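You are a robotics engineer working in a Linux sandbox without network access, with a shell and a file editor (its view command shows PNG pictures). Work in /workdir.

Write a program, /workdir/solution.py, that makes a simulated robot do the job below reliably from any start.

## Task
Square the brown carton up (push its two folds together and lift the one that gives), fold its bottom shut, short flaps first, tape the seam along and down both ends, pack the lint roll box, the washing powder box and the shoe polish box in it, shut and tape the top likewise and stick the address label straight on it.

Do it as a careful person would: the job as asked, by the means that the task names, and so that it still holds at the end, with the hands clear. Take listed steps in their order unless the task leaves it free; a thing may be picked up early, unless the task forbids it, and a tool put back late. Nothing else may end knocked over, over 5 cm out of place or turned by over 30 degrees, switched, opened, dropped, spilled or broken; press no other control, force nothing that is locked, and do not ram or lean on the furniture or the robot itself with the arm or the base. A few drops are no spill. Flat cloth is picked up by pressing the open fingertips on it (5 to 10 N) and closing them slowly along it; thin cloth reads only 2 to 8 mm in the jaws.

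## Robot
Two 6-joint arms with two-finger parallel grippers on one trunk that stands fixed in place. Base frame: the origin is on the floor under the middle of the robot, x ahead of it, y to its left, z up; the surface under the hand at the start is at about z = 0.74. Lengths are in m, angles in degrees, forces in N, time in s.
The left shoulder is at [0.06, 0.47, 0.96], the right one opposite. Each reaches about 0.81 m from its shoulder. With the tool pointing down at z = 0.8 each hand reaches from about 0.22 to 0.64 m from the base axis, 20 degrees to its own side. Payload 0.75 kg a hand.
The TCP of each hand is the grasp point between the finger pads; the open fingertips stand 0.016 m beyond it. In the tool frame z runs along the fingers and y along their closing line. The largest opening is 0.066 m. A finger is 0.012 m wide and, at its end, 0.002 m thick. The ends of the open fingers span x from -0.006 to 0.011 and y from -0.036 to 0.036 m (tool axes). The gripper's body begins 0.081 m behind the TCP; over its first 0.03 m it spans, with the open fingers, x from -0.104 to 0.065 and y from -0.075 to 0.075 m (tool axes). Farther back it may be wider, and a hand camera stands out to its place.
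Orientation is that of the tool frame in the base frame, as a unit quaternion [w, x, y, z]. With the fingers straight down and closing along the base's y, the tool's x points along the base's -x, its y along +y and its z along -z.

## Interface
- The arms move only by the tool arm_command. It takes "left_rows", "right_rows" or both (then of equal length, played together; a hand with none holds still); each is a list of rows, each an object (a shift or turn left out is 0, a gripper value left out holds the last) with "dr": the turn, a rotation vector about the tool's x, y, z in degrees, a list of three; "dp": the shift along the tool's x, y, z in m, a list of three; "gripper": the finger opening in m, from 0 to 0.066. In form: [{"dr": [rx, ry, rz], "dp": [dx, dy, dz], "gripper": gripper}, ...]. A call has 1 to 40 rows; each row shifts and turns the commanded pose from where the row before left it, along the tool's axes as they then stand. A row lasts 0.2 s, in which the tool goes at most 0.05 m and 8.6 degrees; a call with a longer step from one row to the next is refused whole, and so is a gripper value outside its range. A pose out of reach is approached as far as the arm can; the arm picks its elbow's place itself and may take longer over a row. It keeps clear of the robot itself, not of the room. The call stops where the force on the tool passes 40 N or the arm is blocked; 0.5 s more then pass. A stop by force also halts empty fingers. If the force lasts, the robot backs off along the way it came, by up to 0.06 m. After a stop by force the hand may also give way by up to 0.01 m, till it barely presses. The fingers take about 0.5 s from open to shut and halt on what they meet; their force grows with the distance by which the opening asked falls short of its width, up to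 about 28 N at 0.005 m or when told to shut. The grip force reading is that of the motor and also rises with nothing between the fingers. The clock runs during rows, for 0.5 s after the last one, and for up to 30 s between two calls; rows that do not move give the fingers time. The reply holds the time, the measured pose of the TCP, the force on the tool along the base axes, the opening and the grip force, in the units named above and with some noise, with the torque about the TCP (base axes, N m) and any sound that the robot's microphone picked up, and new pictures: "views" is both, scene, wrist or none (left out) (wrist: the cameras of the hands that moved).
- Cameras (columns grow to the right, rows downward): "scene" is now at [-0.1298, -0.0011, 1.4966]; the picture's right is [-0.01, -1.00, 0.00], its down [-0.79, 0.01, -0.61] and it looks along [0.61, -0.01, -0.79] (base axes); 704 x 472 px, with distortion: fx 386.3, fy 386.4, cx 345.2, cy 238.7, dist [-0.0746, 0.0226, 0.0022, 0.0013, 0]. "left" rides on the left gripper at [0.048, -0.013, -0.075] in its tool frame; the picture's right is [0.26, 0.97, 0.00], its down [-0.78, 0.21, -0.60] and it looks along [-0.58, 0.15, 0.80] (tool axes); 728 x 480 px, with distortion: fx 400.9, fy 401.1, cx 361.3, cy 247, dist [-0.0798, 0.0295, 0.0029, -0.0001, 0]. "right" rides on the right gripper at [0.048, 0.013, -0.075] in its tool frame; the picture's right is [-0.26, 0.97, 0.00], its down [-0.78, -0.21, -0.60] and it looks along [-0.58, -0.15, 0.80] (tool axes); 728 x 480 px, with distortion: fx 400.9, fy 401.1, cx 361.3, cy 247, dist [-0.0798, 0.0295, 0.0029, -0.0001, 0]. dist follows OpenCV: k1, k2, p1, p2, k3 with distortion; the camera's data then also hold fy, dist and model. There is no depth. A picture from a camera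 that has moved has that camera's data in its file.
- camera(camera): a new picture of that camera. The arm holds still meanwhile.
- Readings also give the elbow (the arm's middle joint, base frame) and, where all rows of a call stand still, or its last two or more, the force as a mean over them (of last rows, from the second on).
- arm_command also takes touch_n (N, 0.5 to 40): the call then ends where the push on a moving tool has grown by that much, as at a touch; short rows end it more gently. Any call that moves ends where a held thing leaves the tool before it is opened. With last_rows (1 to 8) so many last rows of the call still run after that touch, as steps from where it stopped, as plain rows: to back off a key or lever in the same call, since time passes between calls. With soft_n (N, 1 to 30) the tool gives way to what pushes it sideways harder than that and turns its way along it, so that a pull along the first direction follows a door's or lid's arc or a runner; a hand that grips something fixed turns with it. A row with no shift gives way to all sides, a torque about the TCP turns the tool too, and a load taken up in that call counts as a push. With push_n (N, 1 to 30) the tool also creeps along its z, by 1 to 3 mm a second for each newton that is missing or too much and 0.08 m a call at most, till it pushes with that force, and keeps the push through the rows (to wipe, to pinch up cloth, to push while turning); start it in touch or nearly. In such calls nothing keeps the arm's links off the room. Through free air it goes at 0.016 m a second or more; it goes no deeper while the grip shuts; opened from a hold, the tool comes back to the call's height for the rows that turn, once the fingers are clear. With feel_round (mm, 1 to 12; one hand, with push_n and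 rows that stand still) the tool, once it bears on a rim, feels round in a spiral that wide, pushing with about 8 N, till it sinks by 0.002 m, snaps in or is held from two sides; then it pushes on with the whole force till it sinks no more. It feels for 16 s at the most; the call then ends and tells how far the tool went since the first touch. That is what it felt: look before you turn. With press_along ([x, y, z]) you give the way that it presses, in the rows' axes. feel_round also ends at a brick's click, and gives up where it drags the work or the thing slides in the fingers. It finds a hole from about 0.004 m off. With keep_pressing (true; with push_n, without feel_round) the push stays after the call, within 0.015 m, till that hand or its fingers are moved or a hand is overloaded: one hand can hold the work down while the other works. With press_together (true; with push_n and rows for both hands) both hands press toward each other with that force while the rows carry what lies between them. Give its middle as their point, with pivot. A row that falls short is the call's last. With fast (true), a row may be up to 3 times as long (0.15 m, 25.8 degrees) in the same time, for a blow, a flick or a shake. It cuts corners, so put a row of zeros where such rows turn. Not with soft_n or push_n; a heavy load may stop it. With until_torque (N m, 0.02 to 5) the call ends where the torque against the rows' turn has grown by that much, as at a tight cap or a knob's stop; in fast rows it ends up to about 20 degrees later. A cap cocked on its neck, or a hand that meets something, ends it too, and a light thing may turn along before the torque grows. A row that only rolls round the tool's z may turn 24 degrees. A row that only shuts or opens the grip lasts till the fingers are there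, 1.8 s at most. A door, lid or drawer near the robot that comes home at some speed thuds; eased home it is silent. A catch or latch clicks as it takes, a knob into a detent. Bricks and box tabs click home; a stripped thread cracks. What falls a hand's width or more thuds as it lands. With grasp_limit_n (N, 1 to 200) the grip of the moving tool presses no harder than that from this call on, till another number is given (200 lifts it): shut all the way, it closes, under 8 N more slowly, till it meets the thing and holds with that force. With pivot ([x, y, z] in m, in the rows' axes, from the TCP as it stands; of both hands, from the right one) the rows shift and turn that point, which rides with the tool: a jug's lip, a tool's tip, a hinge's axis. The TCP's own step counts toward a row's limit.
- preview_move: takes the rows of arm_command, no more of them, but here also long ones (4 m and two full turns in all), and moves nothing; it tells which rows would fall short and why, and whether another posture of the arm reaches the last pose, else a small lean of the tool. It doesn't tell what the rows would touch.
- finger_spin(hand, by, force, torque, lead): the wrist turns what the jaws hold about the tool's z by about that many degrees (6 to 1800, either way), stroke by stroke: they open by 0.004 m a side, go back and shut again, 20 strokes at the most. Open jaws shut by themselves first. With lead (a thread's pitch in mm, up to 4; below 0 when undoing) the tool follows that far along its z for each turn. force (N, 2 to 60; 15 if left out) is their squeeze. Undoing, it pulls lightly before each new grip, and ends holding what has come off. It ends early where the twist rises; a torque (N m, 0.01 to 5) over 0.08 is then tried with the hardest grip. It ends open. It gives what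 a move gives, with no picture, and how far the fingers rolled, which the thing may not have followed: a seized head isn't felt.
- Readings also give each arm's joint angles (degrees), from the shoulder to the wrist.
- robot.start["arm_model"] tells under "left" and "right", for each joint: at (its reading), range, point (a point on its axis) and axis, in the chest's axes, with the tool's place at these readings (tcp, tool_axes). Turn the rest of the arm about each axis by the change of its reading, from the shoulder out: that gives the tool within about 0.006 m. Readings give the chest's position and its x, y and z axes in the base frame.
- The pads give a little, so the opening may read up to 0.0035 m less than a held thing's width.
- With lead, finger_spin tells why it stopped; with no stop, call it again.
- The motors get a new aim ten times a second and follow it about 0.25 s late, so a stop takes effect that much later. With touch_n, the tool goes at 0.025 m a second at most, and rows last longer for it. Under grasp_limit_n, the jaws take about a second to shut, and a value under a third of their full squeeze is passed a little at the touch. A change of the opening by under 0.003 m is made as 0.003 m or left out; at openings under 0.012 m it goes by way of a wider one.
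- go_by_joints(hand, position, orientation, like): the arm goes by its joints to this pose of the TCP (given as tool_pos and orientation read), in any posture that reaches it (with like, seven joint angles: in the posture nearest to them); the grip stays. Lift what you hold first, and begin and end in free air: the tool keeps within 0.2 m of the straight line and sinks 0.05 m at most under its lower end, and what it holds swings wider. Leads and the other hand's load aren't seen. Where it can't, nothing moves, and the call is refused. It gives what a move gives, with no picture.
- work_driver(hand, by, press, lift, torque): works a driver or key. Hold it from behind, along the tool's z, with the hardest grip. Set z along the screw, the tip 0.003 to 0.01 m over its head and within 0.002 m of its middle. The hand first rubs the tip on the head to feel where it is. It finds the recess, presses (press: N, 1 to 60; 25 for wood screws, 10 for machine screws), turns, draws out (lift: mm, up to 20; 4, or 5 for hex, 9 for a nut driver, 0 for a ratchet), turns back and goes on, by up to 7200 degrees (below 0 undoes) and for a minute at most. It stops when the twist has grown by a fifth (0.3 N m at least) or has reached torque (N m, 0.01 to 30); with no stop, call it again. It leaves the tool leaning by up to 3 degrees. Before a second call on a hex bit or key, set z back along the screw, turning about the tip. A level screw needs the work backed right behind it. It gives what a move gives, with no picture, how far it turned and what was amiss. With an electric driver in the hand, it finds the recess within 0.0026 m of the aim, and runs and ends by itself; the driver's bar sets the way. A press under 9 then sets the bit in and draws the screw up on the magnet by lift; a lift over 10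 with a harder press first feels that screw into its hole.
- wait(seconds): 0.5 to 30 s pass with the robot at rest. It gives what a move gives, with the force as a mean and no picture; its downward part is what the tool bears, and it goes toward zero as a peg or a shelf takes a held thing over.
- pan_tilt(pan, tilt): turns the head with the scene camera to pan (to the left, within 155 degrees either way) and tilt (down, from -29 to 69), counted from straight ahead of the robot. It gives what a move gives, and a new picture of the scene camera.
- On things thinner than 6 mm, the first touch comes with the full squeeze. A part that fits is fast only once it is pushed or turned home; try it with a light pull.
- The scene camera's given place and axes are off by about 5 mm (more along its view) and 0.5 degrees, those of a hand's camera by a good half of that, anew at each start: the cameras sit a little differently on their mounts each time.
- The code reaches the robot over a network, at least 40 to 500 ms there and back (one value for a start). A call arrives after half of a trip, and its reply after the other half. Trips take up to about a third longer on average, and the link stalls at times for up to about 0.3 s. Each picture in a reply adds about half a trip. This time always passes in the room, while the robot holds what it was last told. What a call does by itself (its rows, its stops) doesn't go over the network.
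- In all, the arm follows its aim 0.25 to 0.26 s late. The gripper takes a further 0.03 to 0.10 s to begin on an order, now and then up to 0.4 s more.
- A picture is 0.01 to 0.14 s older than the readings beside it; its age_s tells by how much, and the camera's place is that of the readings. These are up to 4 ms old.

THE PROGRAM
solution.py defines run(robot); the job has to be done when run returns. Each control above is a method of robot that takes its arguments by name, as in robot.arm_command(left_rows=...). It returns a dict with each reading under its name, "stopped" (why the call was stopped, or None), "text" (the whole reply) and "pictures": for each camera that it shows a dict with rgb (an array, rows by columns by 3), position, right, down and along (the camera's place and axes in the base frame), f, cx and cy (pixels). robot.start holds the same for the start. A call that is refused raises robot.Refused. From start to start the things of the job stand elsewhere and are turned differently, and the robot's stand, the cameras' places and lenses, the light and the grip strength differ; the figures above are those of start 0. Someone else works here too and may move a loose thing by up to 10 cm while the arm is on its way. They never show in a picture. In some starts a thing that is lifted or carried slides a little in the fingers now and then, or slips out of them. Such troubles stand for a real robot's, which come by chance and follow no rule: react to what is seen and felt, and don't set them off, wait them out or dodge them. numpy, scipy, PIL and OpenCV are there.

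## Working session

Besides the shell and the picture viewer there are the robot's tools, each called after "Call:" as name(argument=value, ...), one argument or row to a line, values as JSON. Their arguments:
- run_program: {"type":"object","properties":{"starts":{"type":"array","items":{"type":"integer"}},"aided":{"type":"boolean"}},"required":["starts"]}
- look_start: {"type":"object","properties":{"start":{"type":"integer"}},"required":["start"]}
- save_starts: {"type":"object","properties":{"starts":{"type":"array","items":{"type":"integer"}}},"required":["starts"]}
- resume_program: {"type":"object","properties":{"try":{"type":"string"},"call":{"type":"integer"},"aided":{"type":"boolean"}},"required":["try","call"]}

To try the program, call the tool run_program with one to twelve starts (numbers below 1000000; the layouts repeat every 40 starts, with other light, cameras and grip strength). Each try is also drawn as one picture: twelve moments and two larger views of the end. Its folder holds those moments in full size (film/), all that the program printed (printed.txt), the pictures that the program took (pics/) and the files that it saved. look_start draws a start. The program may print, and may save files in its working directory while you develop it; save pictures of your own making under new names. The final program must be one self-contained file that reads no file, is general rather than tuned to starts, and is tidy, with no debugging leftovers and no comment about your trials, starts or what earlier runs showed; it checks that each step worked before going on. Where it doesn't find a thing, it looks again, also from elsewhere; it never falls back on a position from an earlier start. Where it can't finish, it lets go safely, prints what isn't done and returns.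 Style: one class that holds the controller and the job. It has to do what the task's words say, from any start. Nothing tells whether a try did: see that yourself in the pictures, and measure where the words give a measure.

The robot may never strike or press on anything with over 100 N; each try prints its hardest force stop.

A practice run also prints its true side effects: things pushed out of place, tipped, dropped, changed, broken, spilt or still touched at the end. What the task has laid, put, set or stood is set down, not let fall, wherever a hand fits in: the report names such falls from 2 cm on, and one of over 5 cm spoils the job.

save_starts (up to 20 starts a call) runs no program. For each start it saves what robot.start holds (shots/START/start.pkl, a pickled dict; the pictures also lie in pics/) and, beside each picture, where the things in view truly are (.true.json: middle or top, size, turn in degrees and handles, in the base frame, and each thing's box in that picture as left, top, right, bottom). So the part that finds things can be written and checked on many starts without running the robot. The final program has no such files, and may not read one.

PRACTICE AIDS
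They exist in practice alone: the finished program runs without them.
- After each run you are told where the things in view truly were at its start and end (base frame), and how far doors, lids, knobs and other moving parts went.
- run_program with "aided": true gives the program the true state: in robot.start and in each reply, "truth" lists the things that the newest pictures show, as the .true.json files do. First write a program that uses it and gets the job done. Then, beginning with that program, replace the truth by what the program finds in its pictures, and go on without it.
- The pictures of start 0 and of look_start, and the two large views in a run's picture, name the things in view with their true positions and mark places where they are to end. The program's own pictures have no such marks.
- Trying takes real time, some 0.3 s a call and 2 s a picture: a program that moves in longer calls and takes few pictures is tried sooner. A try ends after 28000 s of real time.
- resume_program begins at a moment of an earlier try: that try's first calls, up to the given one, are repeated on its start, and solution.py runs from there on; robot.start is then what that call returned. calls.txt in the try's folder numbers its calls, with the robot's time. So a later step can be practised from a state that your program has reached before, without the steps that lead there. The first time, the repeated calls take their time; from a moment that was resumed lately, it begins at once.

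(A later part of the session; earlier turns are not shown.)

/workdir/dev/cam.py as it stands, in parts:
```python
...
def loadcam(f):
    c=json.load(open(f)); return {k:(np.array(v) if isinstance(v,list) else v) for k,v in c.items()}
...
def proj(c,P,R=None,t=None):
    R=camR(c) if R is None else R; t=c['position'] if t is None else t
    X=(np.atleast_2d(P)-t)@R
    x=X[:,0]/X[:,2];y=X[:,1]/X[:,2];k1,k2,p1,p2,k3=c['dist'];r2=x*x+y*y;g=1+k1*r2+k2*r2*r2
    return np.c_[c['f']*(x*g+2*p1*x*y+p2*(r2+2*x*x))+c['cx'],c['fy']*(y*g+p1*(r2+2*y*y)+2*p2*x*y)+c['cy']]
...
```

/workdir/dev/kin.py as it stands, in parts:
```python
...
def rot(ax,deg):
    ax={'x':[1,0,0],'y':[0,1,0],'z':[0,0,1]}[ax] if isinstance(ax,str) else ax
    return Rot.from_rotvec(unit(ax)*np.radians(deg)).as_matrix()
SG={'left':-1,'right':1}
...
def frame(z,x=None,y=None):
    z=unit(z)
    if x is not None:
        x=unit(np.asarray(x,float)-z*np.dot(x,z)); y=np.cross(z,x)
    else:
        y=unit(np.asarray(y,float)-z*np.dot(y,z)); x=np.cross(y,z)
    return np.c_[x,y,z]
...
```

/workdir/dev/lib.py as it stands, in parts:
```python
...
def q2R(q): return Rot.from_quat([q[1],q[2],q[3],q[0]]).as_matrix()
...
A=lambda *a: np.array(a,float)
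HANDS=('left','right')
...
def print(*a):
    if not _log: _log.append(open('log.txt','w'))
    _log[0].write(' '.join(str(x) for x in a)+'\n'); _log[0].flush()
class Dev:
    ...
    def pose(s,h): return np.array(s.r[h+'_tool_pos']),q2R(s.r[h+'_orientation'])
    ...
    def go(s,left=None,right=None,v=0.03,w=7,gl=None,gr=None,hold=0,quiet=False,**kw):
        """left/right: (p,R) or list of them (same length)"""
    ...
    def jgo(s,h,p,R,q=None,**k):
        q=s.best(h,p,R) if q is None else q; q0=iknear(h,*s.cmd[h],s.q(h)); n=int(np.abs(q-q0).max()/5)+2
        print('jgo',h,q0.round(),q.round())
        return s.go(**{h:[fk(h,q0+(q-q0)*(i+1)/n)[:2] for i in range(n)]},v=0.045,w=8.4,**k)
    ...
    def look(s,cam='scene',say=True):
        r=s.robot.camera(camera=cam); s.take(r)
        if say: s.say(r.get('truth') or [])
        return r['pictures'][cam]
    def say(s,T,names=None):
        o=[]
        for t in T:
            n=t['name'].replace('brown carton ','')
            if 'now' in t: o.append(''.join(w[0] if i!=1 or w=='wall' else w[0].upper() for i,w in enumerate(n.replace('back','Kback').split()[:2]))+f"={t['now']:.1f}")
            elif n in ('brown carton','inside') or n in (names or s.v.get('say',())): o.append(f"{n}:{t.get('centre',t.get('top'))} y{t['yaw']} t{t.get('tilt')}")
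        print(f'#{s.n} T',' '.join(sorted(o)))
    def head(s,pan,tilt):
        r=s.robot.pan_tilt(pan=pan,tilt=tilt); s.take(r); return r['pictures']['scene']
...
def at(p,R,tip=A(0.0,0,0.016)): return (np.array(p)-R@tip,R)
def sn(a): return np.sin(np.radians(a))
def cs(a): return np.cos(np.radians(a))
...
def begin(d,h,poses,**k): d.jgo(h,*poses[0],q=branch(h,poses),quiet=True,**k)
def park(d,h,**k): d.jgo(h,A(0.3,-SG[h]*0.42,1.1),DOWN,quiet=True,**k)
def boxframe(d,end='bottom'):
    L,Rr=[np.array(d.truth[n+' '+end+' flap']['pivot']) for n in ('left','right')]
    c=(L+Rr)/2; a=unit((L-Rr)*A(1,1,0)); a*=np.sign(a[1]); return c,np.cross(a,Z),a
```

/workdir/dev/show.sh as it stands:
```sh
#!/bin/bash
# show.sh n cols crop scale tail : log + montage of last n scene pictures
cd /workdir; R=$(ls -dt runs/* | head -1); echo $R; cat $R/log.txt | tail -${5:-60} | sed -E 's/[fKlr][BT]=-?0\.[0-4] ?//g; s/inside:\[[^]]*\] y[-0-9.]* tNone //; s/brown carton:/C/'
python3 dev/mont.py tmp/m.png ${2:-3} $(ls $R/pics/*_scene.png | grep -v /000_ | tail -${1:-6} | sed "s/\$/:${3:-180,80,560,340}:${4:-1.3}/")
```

View /workdir/tmp/m.png

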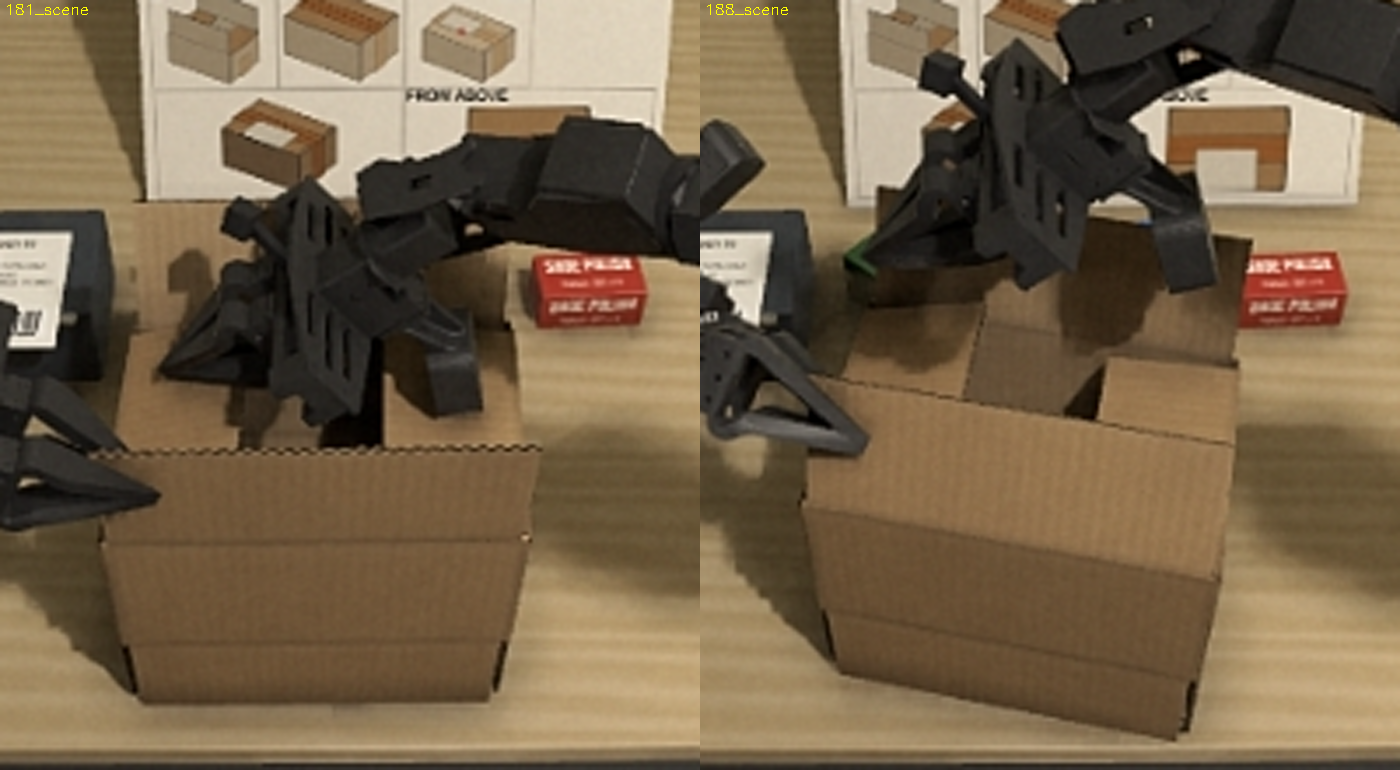

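View /workdir/runs/045_start0/film.png

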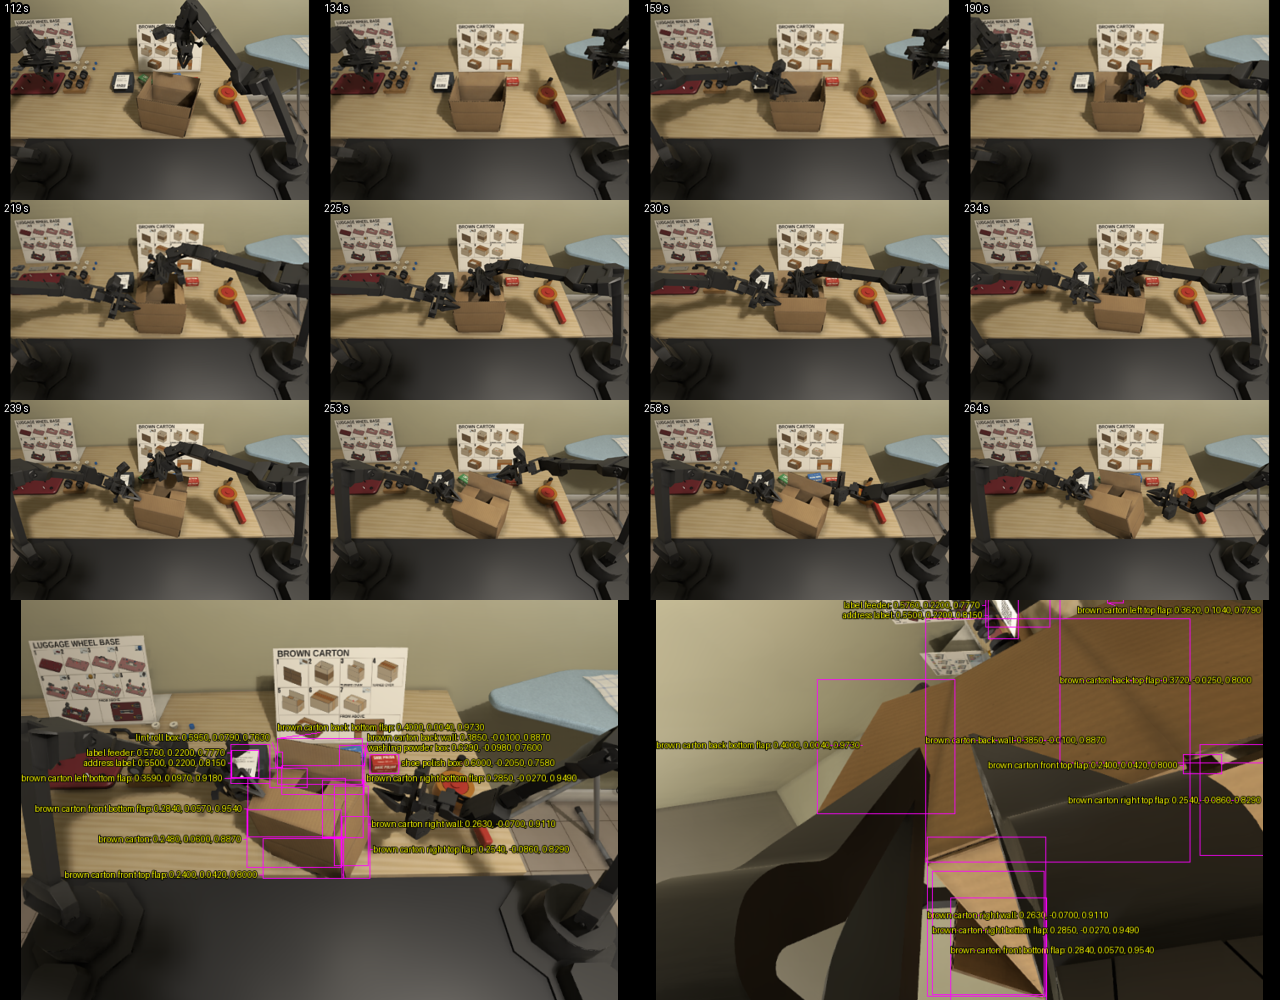

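```bash
cd /workdir; cat > solution.py <<'E'
import sys; sys.path.insert(0,'/workdir/dev')
from lib import *
def run(robot):
    d=Dev(robot)
    park(d,'left')
    pic=d.head(-20,35); C=np.array(pic['position']); al=np.array(pic['along']); ri=np.array(pic['right']); dn=np.array(pic['down'])
    M=C+al*0.42
    for k,(z,x,g) in enumerate([(-ri,-al,0),(-ri,al,0),(-ri,al,0.066),(-ri,dn,0),(-ri,-dn,0)]):
        R=frame(z,x=x); d.jgo('right',M+R[:,2]*0.07,R,gr=g,hold=3); d.look(say=False)
E
cat dev/cam.py; cat dev/mont.py
```

```text
import numpy as np, cv2, json
def loadcam(f):
    c=json.load(open(f)); return {k:(np.array(v) if isinstance(v,list) else v) for k,v in c.items()}
def camR(c):
    R=np.c_[c['right'],c['down'],c['along']]; u,_,vt=np.linalg.svd(R); return u@vt
def K(c): return np.array([[c['f'],0,c['cx']],[0,c['fy'],c['cy']],[0,0,1.]])
def proj(c,P,R=None,t=None):
    R=camR(c) if R is None else R; t=c['position'] if t is None else t
    X=(np.atleast_2d(P)-t)@R
    x=X[:,0]/X[:,2];y=X[:,1]/X[:,2];k1,k2,p1,p2,k3=c['dist'];r2=x*x+y*y;g=1+k1*r2+k2*r2*r2
    return np.c_[c['f']*(x*g+2*p1*x*y+p2*(r2+2*x*x))+c['cx'],c['fy']*(y*g+p1*(r2+2*y*y)+2*p2*x*y)+c['cy']]
def rays(c,uv,R=None):
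    R=camR(c) if R is None else R
    n=cv2.undistortPoints(np.asarray(uv,float).reshape(-1,1,2),K(c),np.asarray(c['dist'],float)).reshape(-1,2)
    return np.c_[n,np.ones(len(n))]@R.T
def onplane(c,uv,z,R=None,t=None):
    d=rays(c,uv,R); t=c['position'] if t is None else t
    return t+d*((z-t[2])/d[:,2])[:,None]
import sys,cv2,numpy as np
# usage: mont.py out cols [r]file[:x0,y0,x1,y1[:scale]] ...
out=sys.argv[1];cols=int(sys.argv[2]);ims=[]
for a in sys.argv[3:]:
    flip=a.startswith('r:')
    if flip:a=a[2:]
    p=a.split(':');im=cv2.imread(p[0])
    if len(p)>1 and p[1]:
        x0,y0,x1,y1=map(int,p[1].split(','));im=im[y0:y1,x0:x1]
    if len(p)>2: im=cv2.resize(im,None,fx=float(p[2]),fy=float(p[2]),interpolation=cv2.INTER_CUBIC)
    if flip: im=im[::-1,::-1].copy()
    cv2.putText(im,p[0].split('/')[-1][:-4],(4,14),0,0.5,(0,255,255),1)
    ims.append(im)
h=max(i.shape[0] for i in ims);w=max(i.shape[1] for i in ims)
ims=[cv2.copyMakeBorder(i,0,h-i.shape[0],0,w-i.shape[1],0) for i in ims]
while len(ims)%cols: ims.append(np.zeros_like(ims[0]))
cv2.imwrite(out,np.vstack([np.hstack(ims[i:i+cols]) for i in range(0,len(ims),cols)]))
```

Call:
run_program(
  starts=[0],
  aided=true,
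)

```text
start 0: the program ran to its end; ended at 35 s after 13 calls; force stops 0; side effects: none; picture: runs/046_start0/film.png
truly, at the start (base frame, m): brown carton middle [0.405, 0.005, 0.742], turned -90.0 degrees; lint roll box middle [0.595, 0.079, 0.763], turned 138.0 degrees; brown carton inside top [0.36, 0.005, 0.818], turned -90.0 degrees; washing powder box middle [0.629, -0.098, 0.76], turned 10.0 degrees; shoe polish box middle [0.6, -0.205, 0.758], turned -177.0 degrees; address label middle [0.55, 0.22, 0.815], turned -90.0 degrees; brown carton back bottom flap middle [0.316, -0.145, 0.751], turned to 0.0 degrees (shut 90.0, open 0.0); brown carton back wall middle [0.405, -0.145, 0.751], turned to 178.0 degrees (shut 90.0, open 0.0); brown carton left bottom flap middle [0.32, 0.04, 0.748], turned to 0.0 degrees (shut 90.0, open 0.0); brown carton front bottom flap middle [0.316, 0.005, 0.742], turned to 0.0 degrees (shut 90.0, open 0.0); brown carton back top flap middle [0.494, -0.145, 0.751], turned to 0.0 degrees (shut 90.0, open 0.0); brown carton left wall middle [0.405, 0.04, 0.748], turned to 2.0 degrees (shut 90.0, open 0.0); brown carton left top flap middle [0.49, 0.04, 0.748], turned to 0.0 degrees (shut 90.0, open 0.0); brown carton front top flap middle [0.494, 0.005, 0.742], turned to 0.0 degrees (shut 90.0, open 0.0); label feeder middle [0.576, 0.22, 0.777], turned -90.0 degrees; red tape gun middle [0.444, -0.403, 0.769], turned 5.0 degrees
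truly, at the end (base frame, m): brown carton middle [0.405, 0.005, 0.742], turned -90.0 degrees; lint roll box middle [0.595, 0.079, 0.763], turned 138.0 degrees; brown carton inside top [0.36, 0.005, 0.818], turned -90.0 degrees; washing powder box middle [0.629, -0.098, 0.76], turned 10.0 degrees; shoe polish box middle [0.6, -0.205, 0.758], turned -177.0 degrees; address label middle [0.55, 0.22, 0.815], turned -90.0 degrees; twin castor middle [0.555, 0.482, 0.784], turned -90.0 degrees; twin castor middle [0.555, 0.558, 0.784], turned -90.0 degrees
truly, parts that move: brown carton back bottom flap turns from 90 (shut) to 0 (open) degrees: 0 at the start, 0 to 0 on the way, 0 at the end; brown carton back wall turns from 90 (shut) to 0 (open) degrees: 178 at the start, 178 to 178 on the way, 178 at the end; brown carton left bottom flap turns from 90 (shut) to 0 (open) degrees: 0 at the start, 0 to 0 on the way, 0 at the end; brown carton front bottom flap turns from 90 (shut) to 0 (open) degrees: 0 at the start, 0 to 0 on the way, 0 at the end; brown carton back top flap turns from 90 (shut) to 0 (open) degrees: 0 at the start, 0 to 0 on the way, 0 at the end; brown carton left wall turns from 90 (shut) to 0 (open) degrees: 2 at the start, 2 to 2 on the way, 2 at the end; brown carton left top flap turns from 90 (shut) to 0 (open) degrees: 0 at the start, 0 to 0 on the way, 0 at the end; brown carton front top flap turns from 90 (shut) to 0 (open) degrees: 0 at the start, 0 to 0 on the way, 0 at the end
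```

```bash
cd /workdir; cat > dev/hgrid.py <<'E'
import sys; sys.path.insert(0,'/workdir/dev')
from lib import q2R,A,np,cv2,loadcam,proj,pickle
import glob
run='runs/046_start0'
rec=[r for r in pickle.load(open(run+'/rec.pkl','rb')) if r[3]==['scene']][1:]
fs=sorted(glob.glob(run+'/pics/*_scene.png'))[-5:]
ims=[]
for k,(r,f) in enumerate(zip(rec[-5:],fs)):
    c=loadcam(f[:-4]+'.json'); im=cv2.imread(f); p=np.array(r[2]['right_tool_pos']); R=q2R(r[2]['right_orientation'])
    a,b=np.meshgrid(np.arange(0.04,-0.2,-0.0005),np.arange(-0.12,0.12,0.0005))
    P=p+a.reshape(-1,1)*R[:,2]+b.reshape(-1,1)*R[:,1 if k<3 else 0]
    uv=proj(c,P).astype(np.float32); o=cv2.remap(im,uv[:,0].reshape(a.shape),uv[:,1].reshape(a.shape),cv2.INTER_CUBIC)
    o=(255*(o/255.)**0.6).astype(np.uint8)
    for i in range(0,480,40):
        cv2.line(o,(i,0),(i,480),(0,255,255) if i==80 else (0,120,0),1); cv2.line(o,(0,i),(480,i),(0,255,255) if i==240 else (0,120,0),1)
    ims.append(o)
ims.append(ims[0]*0)
cv2.imwrite('tmp/m.png',np.vstack([np.hstack(ims[:3]),np.hstack(ims[3:])]))
E
python3 dev/hgrid.py
```

```text
Traceback (most recent call last):
  File "/workdir/dev/hgrid.py", line 9, in <module>
    c=loadcam(f[:-4]+'.json'); im=cv2.imread(f); p=np.array(r[2]['right_tool_pos']); R=q2R(r[2]['right_orientation'])
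                                                            ~~~~^^^^^^^^^^^^^^^^^^
KeyError: 'right_tool_pos'
```

View /workdir/tmp/m.png

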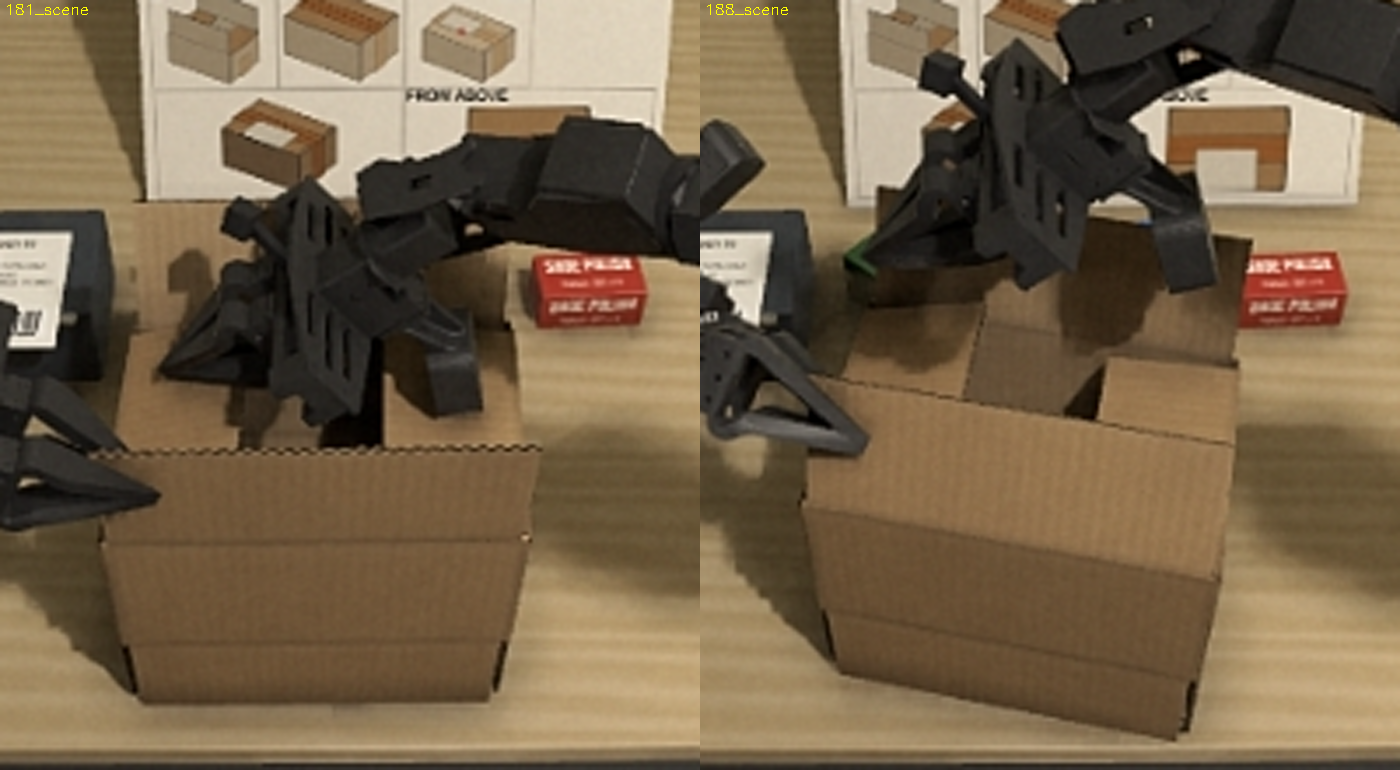

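```bash
cd /workdir; python3 - <<'E'
s=open('dev/hgrid.py').read()
s=s.replace("rec=[r for r in pickle.load(open(run+'/rec.pkl','rb')) if r[3]==['scene']][1:]","al=pickle.load(open(run+'/rec.pkl','rb')); rec=[al[i-1] for i,r in enumerate(al) if r[3]==['scene']][1:]")
open('dev/hgrid.py','w').write(s)
E
python3 dev/hgrid.py
```

```text
(no output)
```

View /workdir/tmp/m.png

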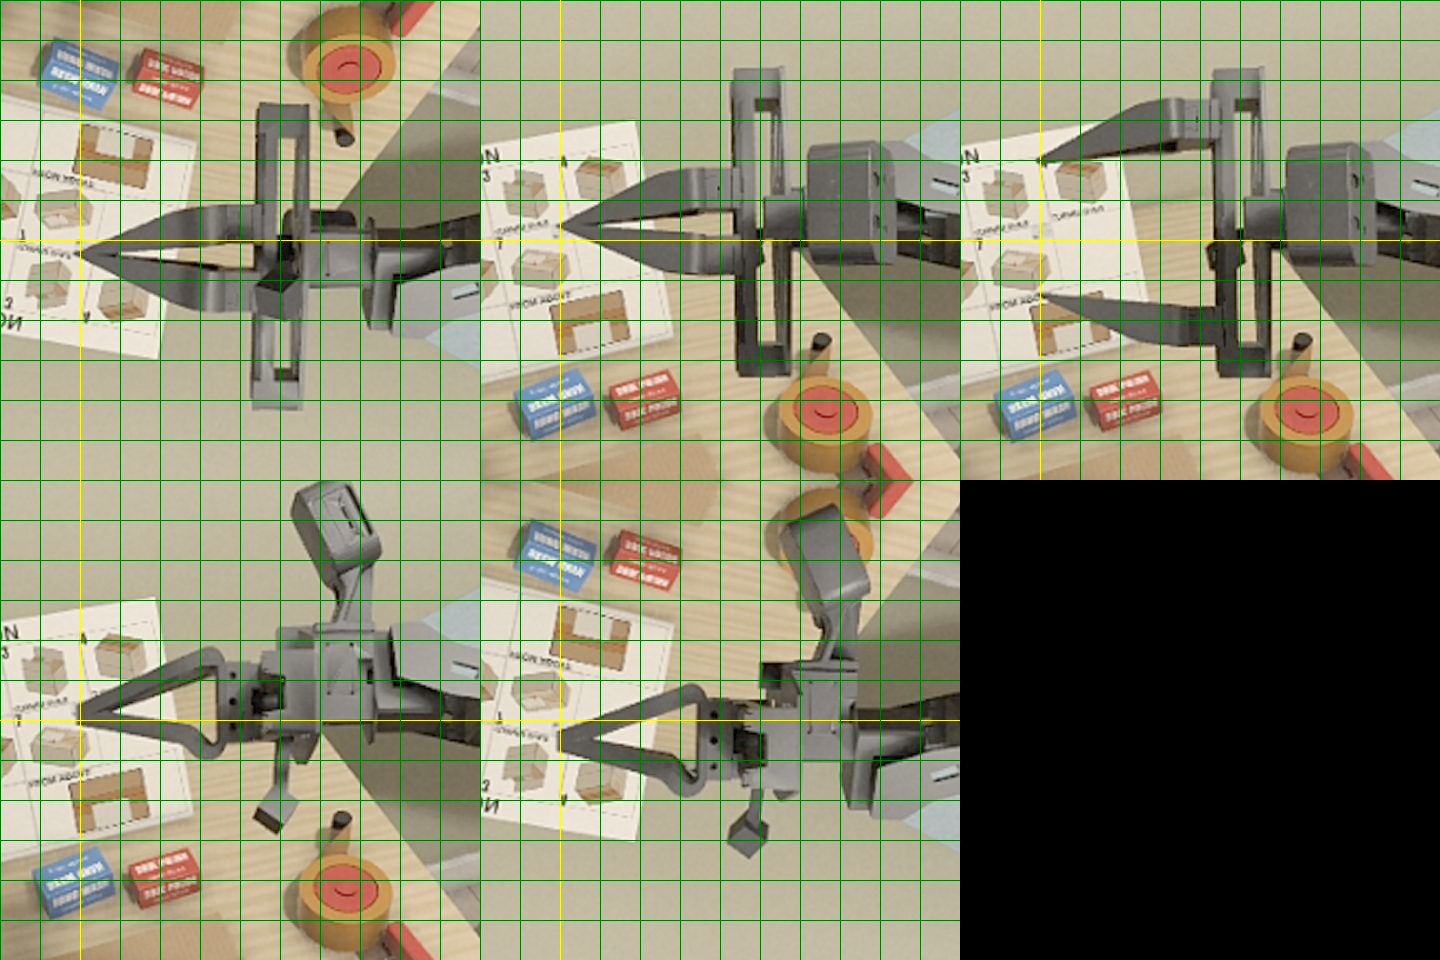

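```bash
cd /workdir; cat > solution.py <<'E'
import sys; sys.path.insert(0,'/workdir/dev')
from lib import *
def run(robot):
    d=Dev(robot,('044_start0',101))
    def step(**k):
        d.go(v=0.006,w=5,quiet=True,views='scene',**k); d.say(d.r['truth']); print('    ',*[(d.r[h+'_force'],((d.cmd[h][0]-d.pose(h)[0])*1000).round()) for h in HANDS])
    c,f,a=boxframe(d)
    def RR(h,e,roll=0):
        u=a*SG[h]; return frame(u*cs(e)-Z*sn(e),x=-u*sn(e)-Z*cs(e))@rot('z',roll)
    yi=np.sign(RR('left',0)[:,1]@f)
    def short(h,lat,y):
        u=a*SG[h]; H=c-u*0.11+f*lat
        Q=lambda th,dz: at(H+u*0.075*sn(th)+Z*(0.075*cs(th)+dz),RR(h,th*0.5),A(0.015,y,-0.008))
        return [Q(0,0.04),Q(0,-0.008)]+[Q(t,np.interp(t,(0,30),(-0.008,-0.002))) for t in range(10,60,10)]+[at(H+Z*z,RR(h,32),A(0.021,y,-0.028)) for z in (0.015,-0.012)]
    PL=short('left',-0.035,yi*0.038); PR=short('right',0.035,0)
    u=-a; H=c-u*0.11-f*0.035
    sw=[at(H+Z*(np.interp(r,(0,45,90,110),(0.019,0.018,0.007,0.01))-0.012),RR('left',32,-yi*r),A(0.0025,yi*0.042,-0.028)) for r in range(10,111,10)]
    F=c-u*0.11-f*0.076+Z*0.004
    dn=[at(F+u*0.03+(f*sn(t)+Z*cs(t))*0.058+(Z*sn(t)-f*cs(t))*0.004+Z*z,RR('left',50,-yi*r),A(0.0025,-yi*0.033,0.014)) for t,r,z in ((50,100,0),(65,95,0),(80,90,0),(90,90,-0.015))]
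    begin(d,'left',PL+sw+dn,gl=0.066); begin(d,'right',PR,gr=0)
    for l,r in zip(PL[1:],PR[1:]): step(left=l,right=r)
    for l in sw[1::2]+sw[-1:]+dn: step(left=l)
E
```

```text
(no output)
```

Call:
resume_program(
  try="044_start0",
  call=101,
  aided=true,
)

```text
start 0: the program ran to its end; ended at 183 s after 20 calls; force stops 2, the hardest at 40 N; side effects: post carton left bottom is still touched; post carton right bottom is still touched; post carton front bottom is still touched; picture: runs/047_start0/film.png
truly, at the start (base frame, m): brown carton middle [0.405, 0.005, 0.742], turned -90.0 degrees; lint roll box middle [0.595, 0.079, 0.763], turned 138.0 degrees; brown carton inside top [0.36, 0.005, 0.818], turned -90.0 degrees; washing powder box middle [0.629, -0.098, 0.76], turned 10.0 degrees; shoe polish box middle [0.6, -0.205, 0.758], turned -177.0 degrees; address label middle [0.55, 0.22, 0.815], turned -90.0 degrees; brown carton back bottom flap middle [0.316, -0.145, 0.751], turned to 0.0 degrees (shut 90.0, open 0.0); brown carton back wall middle [0.405, -0.145, 0.751], turned to 178.0 degrees (shut 90.0, open 0.0); brown carton left bottom flap middle [0.32, 0.04, 0.748], turned to 0.0 degrees (shut 90.0, open 0.0); brown carton front bottom flap middle [0.316, 0.005, 0.742], turned to 0.0 degrees (shut 90.0, open 0.0); brown carton back top flap middle [0.494, -0.145, 0.751], turned to 0.0 degrees (shut 90.0, open 0.0); brown carton left wall middle [0.405, 0.04, 0.748], turned to 2.0 degrees (shut 90.0, open 0.0); brown carton left top flap middle [0.49, 0.04, 0.748], turned to 0.0 degrees (shut 90.0, open 0.0); brown carton front top flap middle [0.494, 0.005, 0.742], turned to 0.0 degrees (shut 90.0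, open 0.0); label feeder middle [0.576, 0.22, 0.777], turned -90.0 degrees; red tape gun middle [0.444, -0.403, 0.769], turned 5.0 degrees
truly, at the end (base frame, m): brown carton middle [0.326, 0.034, 0.866], turned -76.0 degrees; lint roll box middle [0.595, 0.079, 0.763], turned 138.0 degrees; washing powder box middle [0.629, -0.098, 0.76], turned 10.0 degrees; shoe polish box middle [0.6, -0.205, 0.758], turned -177.0 degrees; address label middle [0.55, 0.22, 0.815], turned -90.0 degrees; brown carton front bottom flap middle [0.329, 0.035, 0.954], turned to 3.7 degrees (shut 90.0, open 0.0); brown carton right bottom flap middle [0.424, -0.041, 0.945], turned to 28.2 degrees (shut 90.0, open 0.0); brown carton left bottom flap middle [0.383, 0.122, 0.917], turned to 82.2 degrees (shut 90.0, open 0.0); brown carton left wall middle [0.374, 0.159, 0.865], turned to 88.3 degrees (shut 90.0, open 0.0); brown carton back bottom flap middle [0.487, 0.069, 0.951], turned to -15.7 degrees (shut 90.0, open 0.0); brown carton back wall middle [0.476, 0.066, 0.864], turned to 91.7 degrees (shut 90.0, open 0.0); brown carton front top flap middle [0.319, 0.032, 0.777], turned to -9.3 degrees (shut 90.0, open 0.0); brown carton left top flap middle [0.374, 0.158, 0.78], turned to 0.1 degrees (shut 90.0, open 0.0); label feeder middle [0.576, 0.22, 0.777], turned -90.0 degrees; red tape gun middle [0.444, -0.403, 0.769], turned 5.0 degrees
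truly, parts that move: brown carton back bottom flap turns from 90 (shut) to 0 (open) degrees: 0 at the start, -17.5 to 0 on the way, -15.7 at the end; brown carton back wall turns from 90 (shut) to 0 (open) degrees: 178 at the start, 91.5 to 178 on the way, 91.7 at the end; brown carton left bottom flap turns from 90 (shut) to 0 (open) degrees: 0 at the start, 0 to 97.5 on the way, 82.2 at the end; brown carton front bottom flap turns from 90 (shut) to 0 (open) degrees: 0 at the start, -1.9 to 4.6 on the way, 3.7 at the end; brown carton back top flap turns from 90 (shut) to 0 (open) degrees: 0 at the start, -8.9 to 15 on the way, 15 at the end; brown carton left wall turns from 90 (shut) to 0 (open) degrees: 2 at the start, 2 to 88.5 on the way, 88.3 at the end; brown carton left top flap turns from 90 (shut) to 0 (open) degrees: 0 at the start, 0 to 0.5 on the way, 0.1 at the end; brown carton front top flap turns from 90 (shut) to 0 (open) degrees: 0 at the start, -13.3 to 11 on the way, -9.3 at the end
```

```bash
cd /workdir; dev/show.sh 18 6 220,110,540,340 0.8 90
```

```text
runs/047_start0
branch left [  38.   -0.  136.  118.   66. -143.] [ 40.  12. 119.  57.  37.  -5.] margin 22 minq4 37.0
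jgo left [  4. -13. 106.   0.  87.   4.] [  38.   -0.  136.  118.   66. -143.]
branch right [ 29.  12. 119. -69. -68.  45.] [ 37.  21. 112. -92. -42.  58.] margin 34 minq4 42.0
jgo right [ 12. -21. 104.  -0.  97.  12.] [ 29.  12. 119. -69. -68.  45.]
#104 T KB=-15.7 Kw=97.1 C[0.261, 0.014, 0.866] y-91.0 t90 fT=0.9 lB=0.7 lT=0.5 lw=82.9 rw=82.9
     ([0.7, 0.2, 8.4], array([ 2.,  2., -5.])) ([0.4, 0.2, 4.7], array([-0.,  0., -6.]))
#105 T KB=-15.7 Kw=97.1 C[0.261, 0.014, 0.866] y-91.0 t90 fT=0.5 lB=9.9 lT=0.5 lw=82.9 rB=8.4 rw=82.9
     ([-2.6, 2.5, 7.0], array([ 3.,  1., -3.])) ([-1.5, -2.2, 5.6], array([-3.,  2., -4.]))
#106 T KB=-15.7 Kw=97.1 C[0.261, 0.014, 0.866] y-91.0 t90 lB=20.6 lT=0.5 lw=82.9 rB=16.3 rw=82.9
     ([-2.8, 2.0, 5.7], array([ 4.,  1., -0.])) ([0.3, -2.9, 4.4], array([-4.,  5., -2.]))
#107 T KB=-15.7 KT=1.8 Kw=97.1 C[0.262, 0.014, 0.866] y-91.0 t90 fB=-1.3 lB=30.4 lw=82.9 rB=25.4 rw=82.9
     ([-3.4, 3.2, 4.4], array([5., 1., 1.])) ([-0.3, -1.8, 3.6], array([-6.,  6., -0.]))
#108 T KB=-15.7 KT=1.5 Kw=96.0 C[0.261, 0.013, 0.866] y-91.0 t90 fB=-1.6 lB=38.2 lw=84.0 rB=30.7 rw=84.0
     ([-3.1, 4.5, 4.8], array([ 5., -1., -0.])) ([-2.3, -4.6, 2.9], array([-5.,  5., -3.]))
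#109 T KB=-15.7 KT=1.4 Kw=93.6 C[0.26, 0.007, 0.866] y-92.0 t90 fB=-1.0 lB=44.9 lw=86.4 rB=37.4 rw=86.4
     ([-3.6, 5.6, 7.4], array([ 3., -0., -3.])) ([-1.4, -3.4, 4.1], array([-3.,  4., -5.]))
#110 T KB=-15.7 KT=-8.9 Kw=94.6 C[0.247, 0.011, 0.865] y-92.0 t90 fB=-1.1 fT=10.5 lB=45.3 lT=0.5 lw=85.3 rB=34.5 
     ([1.5, -24.7, 24.4], array([ 21.,  30., -35.])) ([4.8, 17.4, 26.7], array([ 10., -28., -44.]))
#111 l [0.242  0.048  0.9629] lag [0. 0. 0.] [0. 0. 0.] F [0.8, -0.2, 0.9] w 0.0659 q [  51    6  127  104   40 -140]
#111 r [ 0.3598 -0.0398  0.9723] lag [0. 0. 0.] [0. 0. 0.] F [1.3, 0.9, 2.2] w 0.0005 q [ 40  17 109 -89 -43  63]
     ['stopped in row 5 (right hand): the force on the tool passed its limit at 40 N (the readings are from after the stop)']
#111 T KB=-15.7 KT=-2.1 Kw=93.9 C[0.244, 0.01, 0.865] y-93.0 t90 fB=-1.9 fT=11.0 lB=47.7 lT=0.5 lw=86.1 rB=39.8 rw=86.1
     ([0.8, -0.2, 0.9], array([0., 0., 0.])) ([1.3, 0.9, 2.2], array([0., 0., 0.]))
#112 l [0.2429 0.0505 0.9696] lag [0. 0. 0.] [0. 0. 0.] F [0.0, -0.7, 0.4] w 0.0659 q [  51    5  127  102   39 -129]
     ['stopped in row 10 (left hand): the arm was blocked (hand on something outside)']
#112 T KB=-15.7 KT=-1.3 Kw=92.6 C[0.242, 0.013, 0.866] y-93.0 t90 fB=0.7 fT=6.5 lB=46.8 lT=0.5 lw=87.4 rB=35.4 rw=87.4
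     ([0.0, -0.7, 0.4], array([0., 0., 0.])) ([-0.6, -1.1, 1.7], array([ 2., -2., -3.]))
#113 T KB=-15.7 Kw=91.5 C[0.242, 0.018, 0.866] y-94.0 t90 fB=3.5 fT=4.1 lB=97.5 lT=0.5 lw=88.5 rB=32.1 
     ([0.6, -2.8, 6.7], array([  5.,   7., -11.])) ([0.4, 1.6, 5.6], array([ 4., -4., -6.]))
#114 T KB=-15.7 KT=3.8 Kw=92.6 C[0.251, 0.014, 0.866] y-92.0 t90 fB=4.6 fT=0.7 lB=96.9 lT=0.5 lw=87.4 rB=32.2 rw=87.4
     ([-6.9, 6.1, 11.4], array([ 13.,   7., -11.])) ([2.7, 0.9, 3.5], array([-1., -1., -6.]))
#115 T KB=-15.7 KT=11.5 Kw=92.6 C[0.277, 0.005, 0.867] y-87.0 t91 fB=4.6 fT=-0.8 lB=95.5 lT=0.5 lw=87.4 rB=32.3 
     ([-7.1, 0.4, 14.3], array([ 17.,  11., -17.])) ([1.9, 0.5, 1.8], array([-1., -1., -6.]))
#116 l [0.2842 0.0504 0.9498] lag [0. 0. 0.] [0. 0. 0.] F [2.0, -2.0, 1.5] w 0.0658 q [ 46  11 120  90  40 -45]
     ['stopped in row 4 (left hand): the arm was blocked (hand on something outside)']
#116 T KB=-15.7 KT=10.9 Kw=92.4 C[0.285, -0.001, 0.867] y-84.0 t91 fB=4.3 fT=-0.9 lB=94.7 lT=0.5 lw=87.6 rB=32.5 
     ([2.0, -2.0, 1.5], array([0., 0., 0.])) ([-0.3, -0.4, 2.5], array([-1., -1., -6.]))
#117 l [0.2854 0.0484 0.9538] lag [0. 0. 0.] [0. 0. 0.] F [1.6, -2.5, 1.7] w 0.0659 q [ 46  11 119  90  40 -43]
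     ['stopped in row 6 (left hand): the arm was blocked (hand on something outside)']
#117 T KB=-15.7 KT=9.0 Kw=92.4 C[0.285, -0.003, 0.871] y-83.0 t92 fB=4.0 fT=-0.9 lB=94.4 lT=0.5 lw=87.6 rB=32.4 
     ([1.6, -2.5, 1.7], array([0., 0., 0.])) ([-0.9, -0.8, 1.2], array([-3., -1., -8.]))
#118 l [0.2797 0.0796 0.9595] lag [0. 0. 0.] [0. 0. 0.] F [-0.2, 2.0, 2.5] w 0.0659 q [ 47   4 119  64  37 -15]
     ['stopped in row 10 (left hand): the arm was blocked (hand on something outside)']
#118 T KB=-15.7 KT=2.0 Kw=92.0 C[0.284, 0.021, 0.866] y-81.0 t90 fB=2.5 fT=-0.8 lB=82.0 lT=0.5 lw=88.0 rB=28.2 
     ([-0.2, 2.0, 2.5], array([0., 0., 0.])) ([0.1, 0.1, 0.8], array([  5.,  -9., -12.]))
#119 l [0.2907 0.0901 0.9613] lag [0. 0. 0.] [0. 0. 0.] F [-1.1, 0.3, 0.2] w 0.0659 q [ 45   4 116  52  40  -3]
     ['stopped in row 10 (left hand): the arm was blocked (hand on something outside)']
#119 T KB=-15.7 KT=7.4 Kw=92.1 C[0.295, 0.028, 0.867] y-81.0 t90 fB=3.9 fT=-1.3 lB=81.6 lT=0.5 lw=87.9 rB=28.4 
     ([-1.1, 0.3, 0.2], array([0., 0., 0.])) ([-1.9, -0.2, 1.6], array([  6.,  -9., -13.]))
#120 T KB=-15.7 KT=13.3 Kw=92.1 C[0.318, 0.033, 0.865] y-78.0 t90 fB=4.0 fT=-13.3 lB=79.6 lT=0.5 lw=87.9 rB=28.2
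     ([-6.6, -3.3, 27.9], array([ 13.,  21., -38.])) ([1.0, 0.1, 0.3], array([  6., -10., -13.]))
#121 l [0.3163 0.0954 0.9572] lag [0. 0. 0.] [0. 0. 0.] F [-2.7, -0.2, 3.9] w 0.0659 q [ 42   5 116  57  38  -7]
     ['stopped in row 5 (left hand): the force on the tool passed its limit at 40 N (the readings are from after the stop)']
#121 T KB=-15.7 KT=15.0 Kw=91.7 C[0.326, 0.034, 0.866] y-76.0 t91 fB=3.7 fT=-9.4 lB=82.2 lw=88.3 rB=28.2
     ([-2.7, -0.2, 3.9], array([0., 0., 0.])) ([-2.1, -0.2, 0.8], array([ -0.,  -6., -13.]))
```

View /workdir/tmp/m.png

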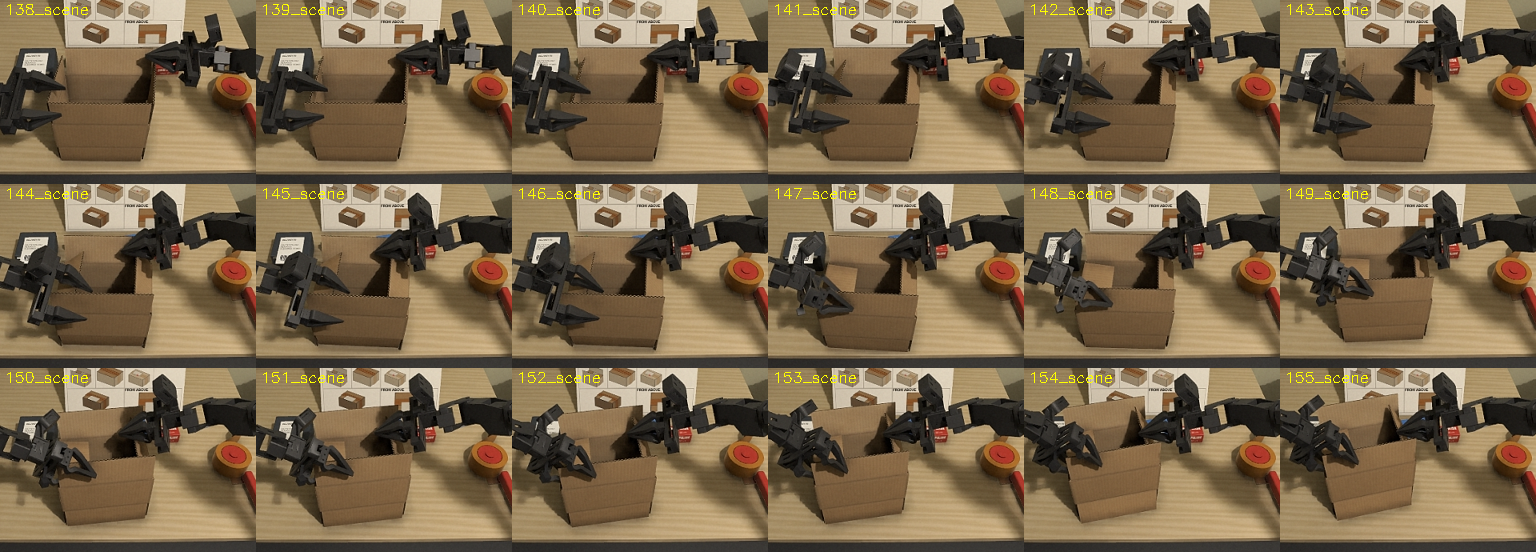

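```bash
cd /workdir; python3 - <<'E'
s=open('solution.py').read()
s=s.replace("RR(h,th*0.5),A(0.015,y,-0.008))","RR(h,th*0.15),A(0.014,y,-0.004))").replace("range(10,60,10)]+[at(H+Z*z,RR(h,32),A(0.021,y,-0.028)) for z in (0.015,-0.012)]","range(10,80,10)]+[at(H+Z*z,RR(h,e),A(0.021,y,s)) for z,e,s in ((0.012,15,-0.05),(0.0,22,-0.035),(-0.012,32,-0.028))]")
s=s.replace("d.go(v=0.006,w=5,quiet=True,views='scene',**k); d.say","ok=d.go(v=0.006,w=5,quiet=True,views='scene',**k); d.say").replace(" for h in HANDS])\n"," for h in HANDS])\n        if not ok: raise SystemExit\n")
open('solution.py','w').write(s)
E
```

```text
(no output)
```

Call:
resume_program(
  try="044_start0",
  call=101,
  aided=true,
)

```text
start 0: the program ran to its end; ended at 173 s after 19 calls; force stops 0; side effects: post carton left bottom is still touched; post carton right bottom is still touched; post carton front bottom is still touched; picture: runs/048_start0/film.png
truly, at the start (base frame, m): brown carton middle [0.405, 0.005, 0.742], turned -90.0 degrees; lint roll box middle [0.595, 0.079, 0.763], turned 138.0 degrees; brown carton inside top [0.36, 0.005, 0.818], turned -90.0 degrees; washing powder box middle [0.629, -0.098, 0.76], turned 10.0 degrees; shoe polish box middle [0.6, -0.205, 0.758], turned -177.0 degrees; address label middle [0.55, 0.22, 0.815], turned -90.0 degrees; brown carton back bottom flap middle [0.316, -0.145, 0.751], turned to 0.0 degrees (shut 90.0, open 0.0); brown carton back wall middle [0.405, -0.145, 0.751], turned to 178.0 degrees (shut 90.0, open 0.0); brown carton left bottom flap middle [0.32, 0.04, 0.748], turned to 0.0 degrees (shut 90.0, open 0.0); brown carton front bottom flap middle [0.316, 0.005, 0.742], turned to 0.0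 degrees (shut 90.0, open 0.0); brown carton back top flap middle [0.494, -0.145, 0.751], turned to 0.0 degrees (shut 90.0, open 0.0); brown carton left wall middle [0.405, 0.04, 0.748], turned to 2.0 degrees (shut 90.0, open 0.0); brown carton left top flap middle [0.49, 0.04, 0.748], turned to 0.0 degrees (shut 90.0, open 0.0); brown carton front top flap middle [0.494, 0.005, 0.742], turned to 0.0 degrees (shut 90.0, open 0.0); label feeder middle [0.576, 0.22, 0.777], turned -90.0 degrees; red tape gun middle [0.444, -0.403, 0.769], turned 5.0 degrees
truly, at the end (base frame, m): brown carton middle [0.269, 0.004, 0.866], turned -88.0 degrees; lint roll box middle [0.595, 0.079, 0.763], turned 138.0 degrees; shoe polish box middle [0.6, -0.205, 0.758], turned -177.0 degrees; address label middle [0.55, 0.22, 0.815], turned -90.0 degrees; brown carton right bottom flap middle [0.349, -0.072, 0.901], turned to 108.1 degrees (shut 90.0, open 0.0); brown carton front bottom flap middle [0.289, 0.005, 0.949], turned to 32.7 degrees (shut 90.0, open 0.0); brown carton left bottom flap middle [0.342, 0.077, 0.909], turned to 95.8 degrees (shut 90.0, open 0.0); brown carton right wall middle [0.349, -0.108, 0.866], turned to 87.5 degrees (shut 90.0, open 0.0); brown carton back bottom flap middle [0.433, 0.003, 0.954], turned to -15.9 degrees (shut 90.0, open 0.0); brown carton back wall middle [0.422, 0.003, 0.866], turned to 92.5 degrees (shut 90.0, open 0.0); brown carton left wall middle [0.342, 0.115, 0.866], turned to 87.5 degrees (shut 90.0, open 0.0); brown carton right top flap middle [0.349, -0.108, 0.782], turned to 0.0 degrees (shut 90.0, open 0.0); brown carton front top flap middle [0.268, 0.004, 0.778], turned to -0.4 degrees (shut 90.0, open 0.0); brown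 carton left top flap middle [0.342, 0.115, 0.782], turned to 0.5 degrees (shut 90.0, open 0.0); red tape gun middle [0.444, -0.403, 0.769], turned 5.0 degrees; label feeder middle [0.576, 0.22, 0.777], turned -90.0 degrees
truly, parts that move: brown carton back bottom flap turns from 90 (shut) to 0 (open) degrees: 0 at the start, -15.9 to 0 on the way, -15.9 at the end; brown carton back wall turns from 90 (shut) to 0 (open) degrees: 178 at the start, 90.4 to 178 on the way, 92.5 at the end; brown carton left bottom flap turns from 90 (shut) to 0 (open) degrees: 0 at the start, 0 to 104.4 on the way, 95.8 at the end; brown carton front bottom flap turns from 90 (shut) to 0 (open) degrees: 0 at the start, -2.2 to 37.3 on the way, 32.7 at the end; brown carton back top flap turns from 90 (shut) to 0 (open) degrees: 0 at the start, -1.5 to 2.1 on the way, 0.9 at the end; brown carton left wall turns from 90 (shut) to 0 (open) degrees: 2 at the start, 2 to 87.6 on the way, 87.5 at the end; brown carton left top flap turns from 90 (shut) to 0 (open) degrees: 0 at the start, 0 to 0.5 on the way, 0.5 at the end; brown carton front top flap turns from 90 (shut) to 0 (open) degrees: 0 at the start, -0.4 to 1.8 on the way, -0.4 at the end
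```

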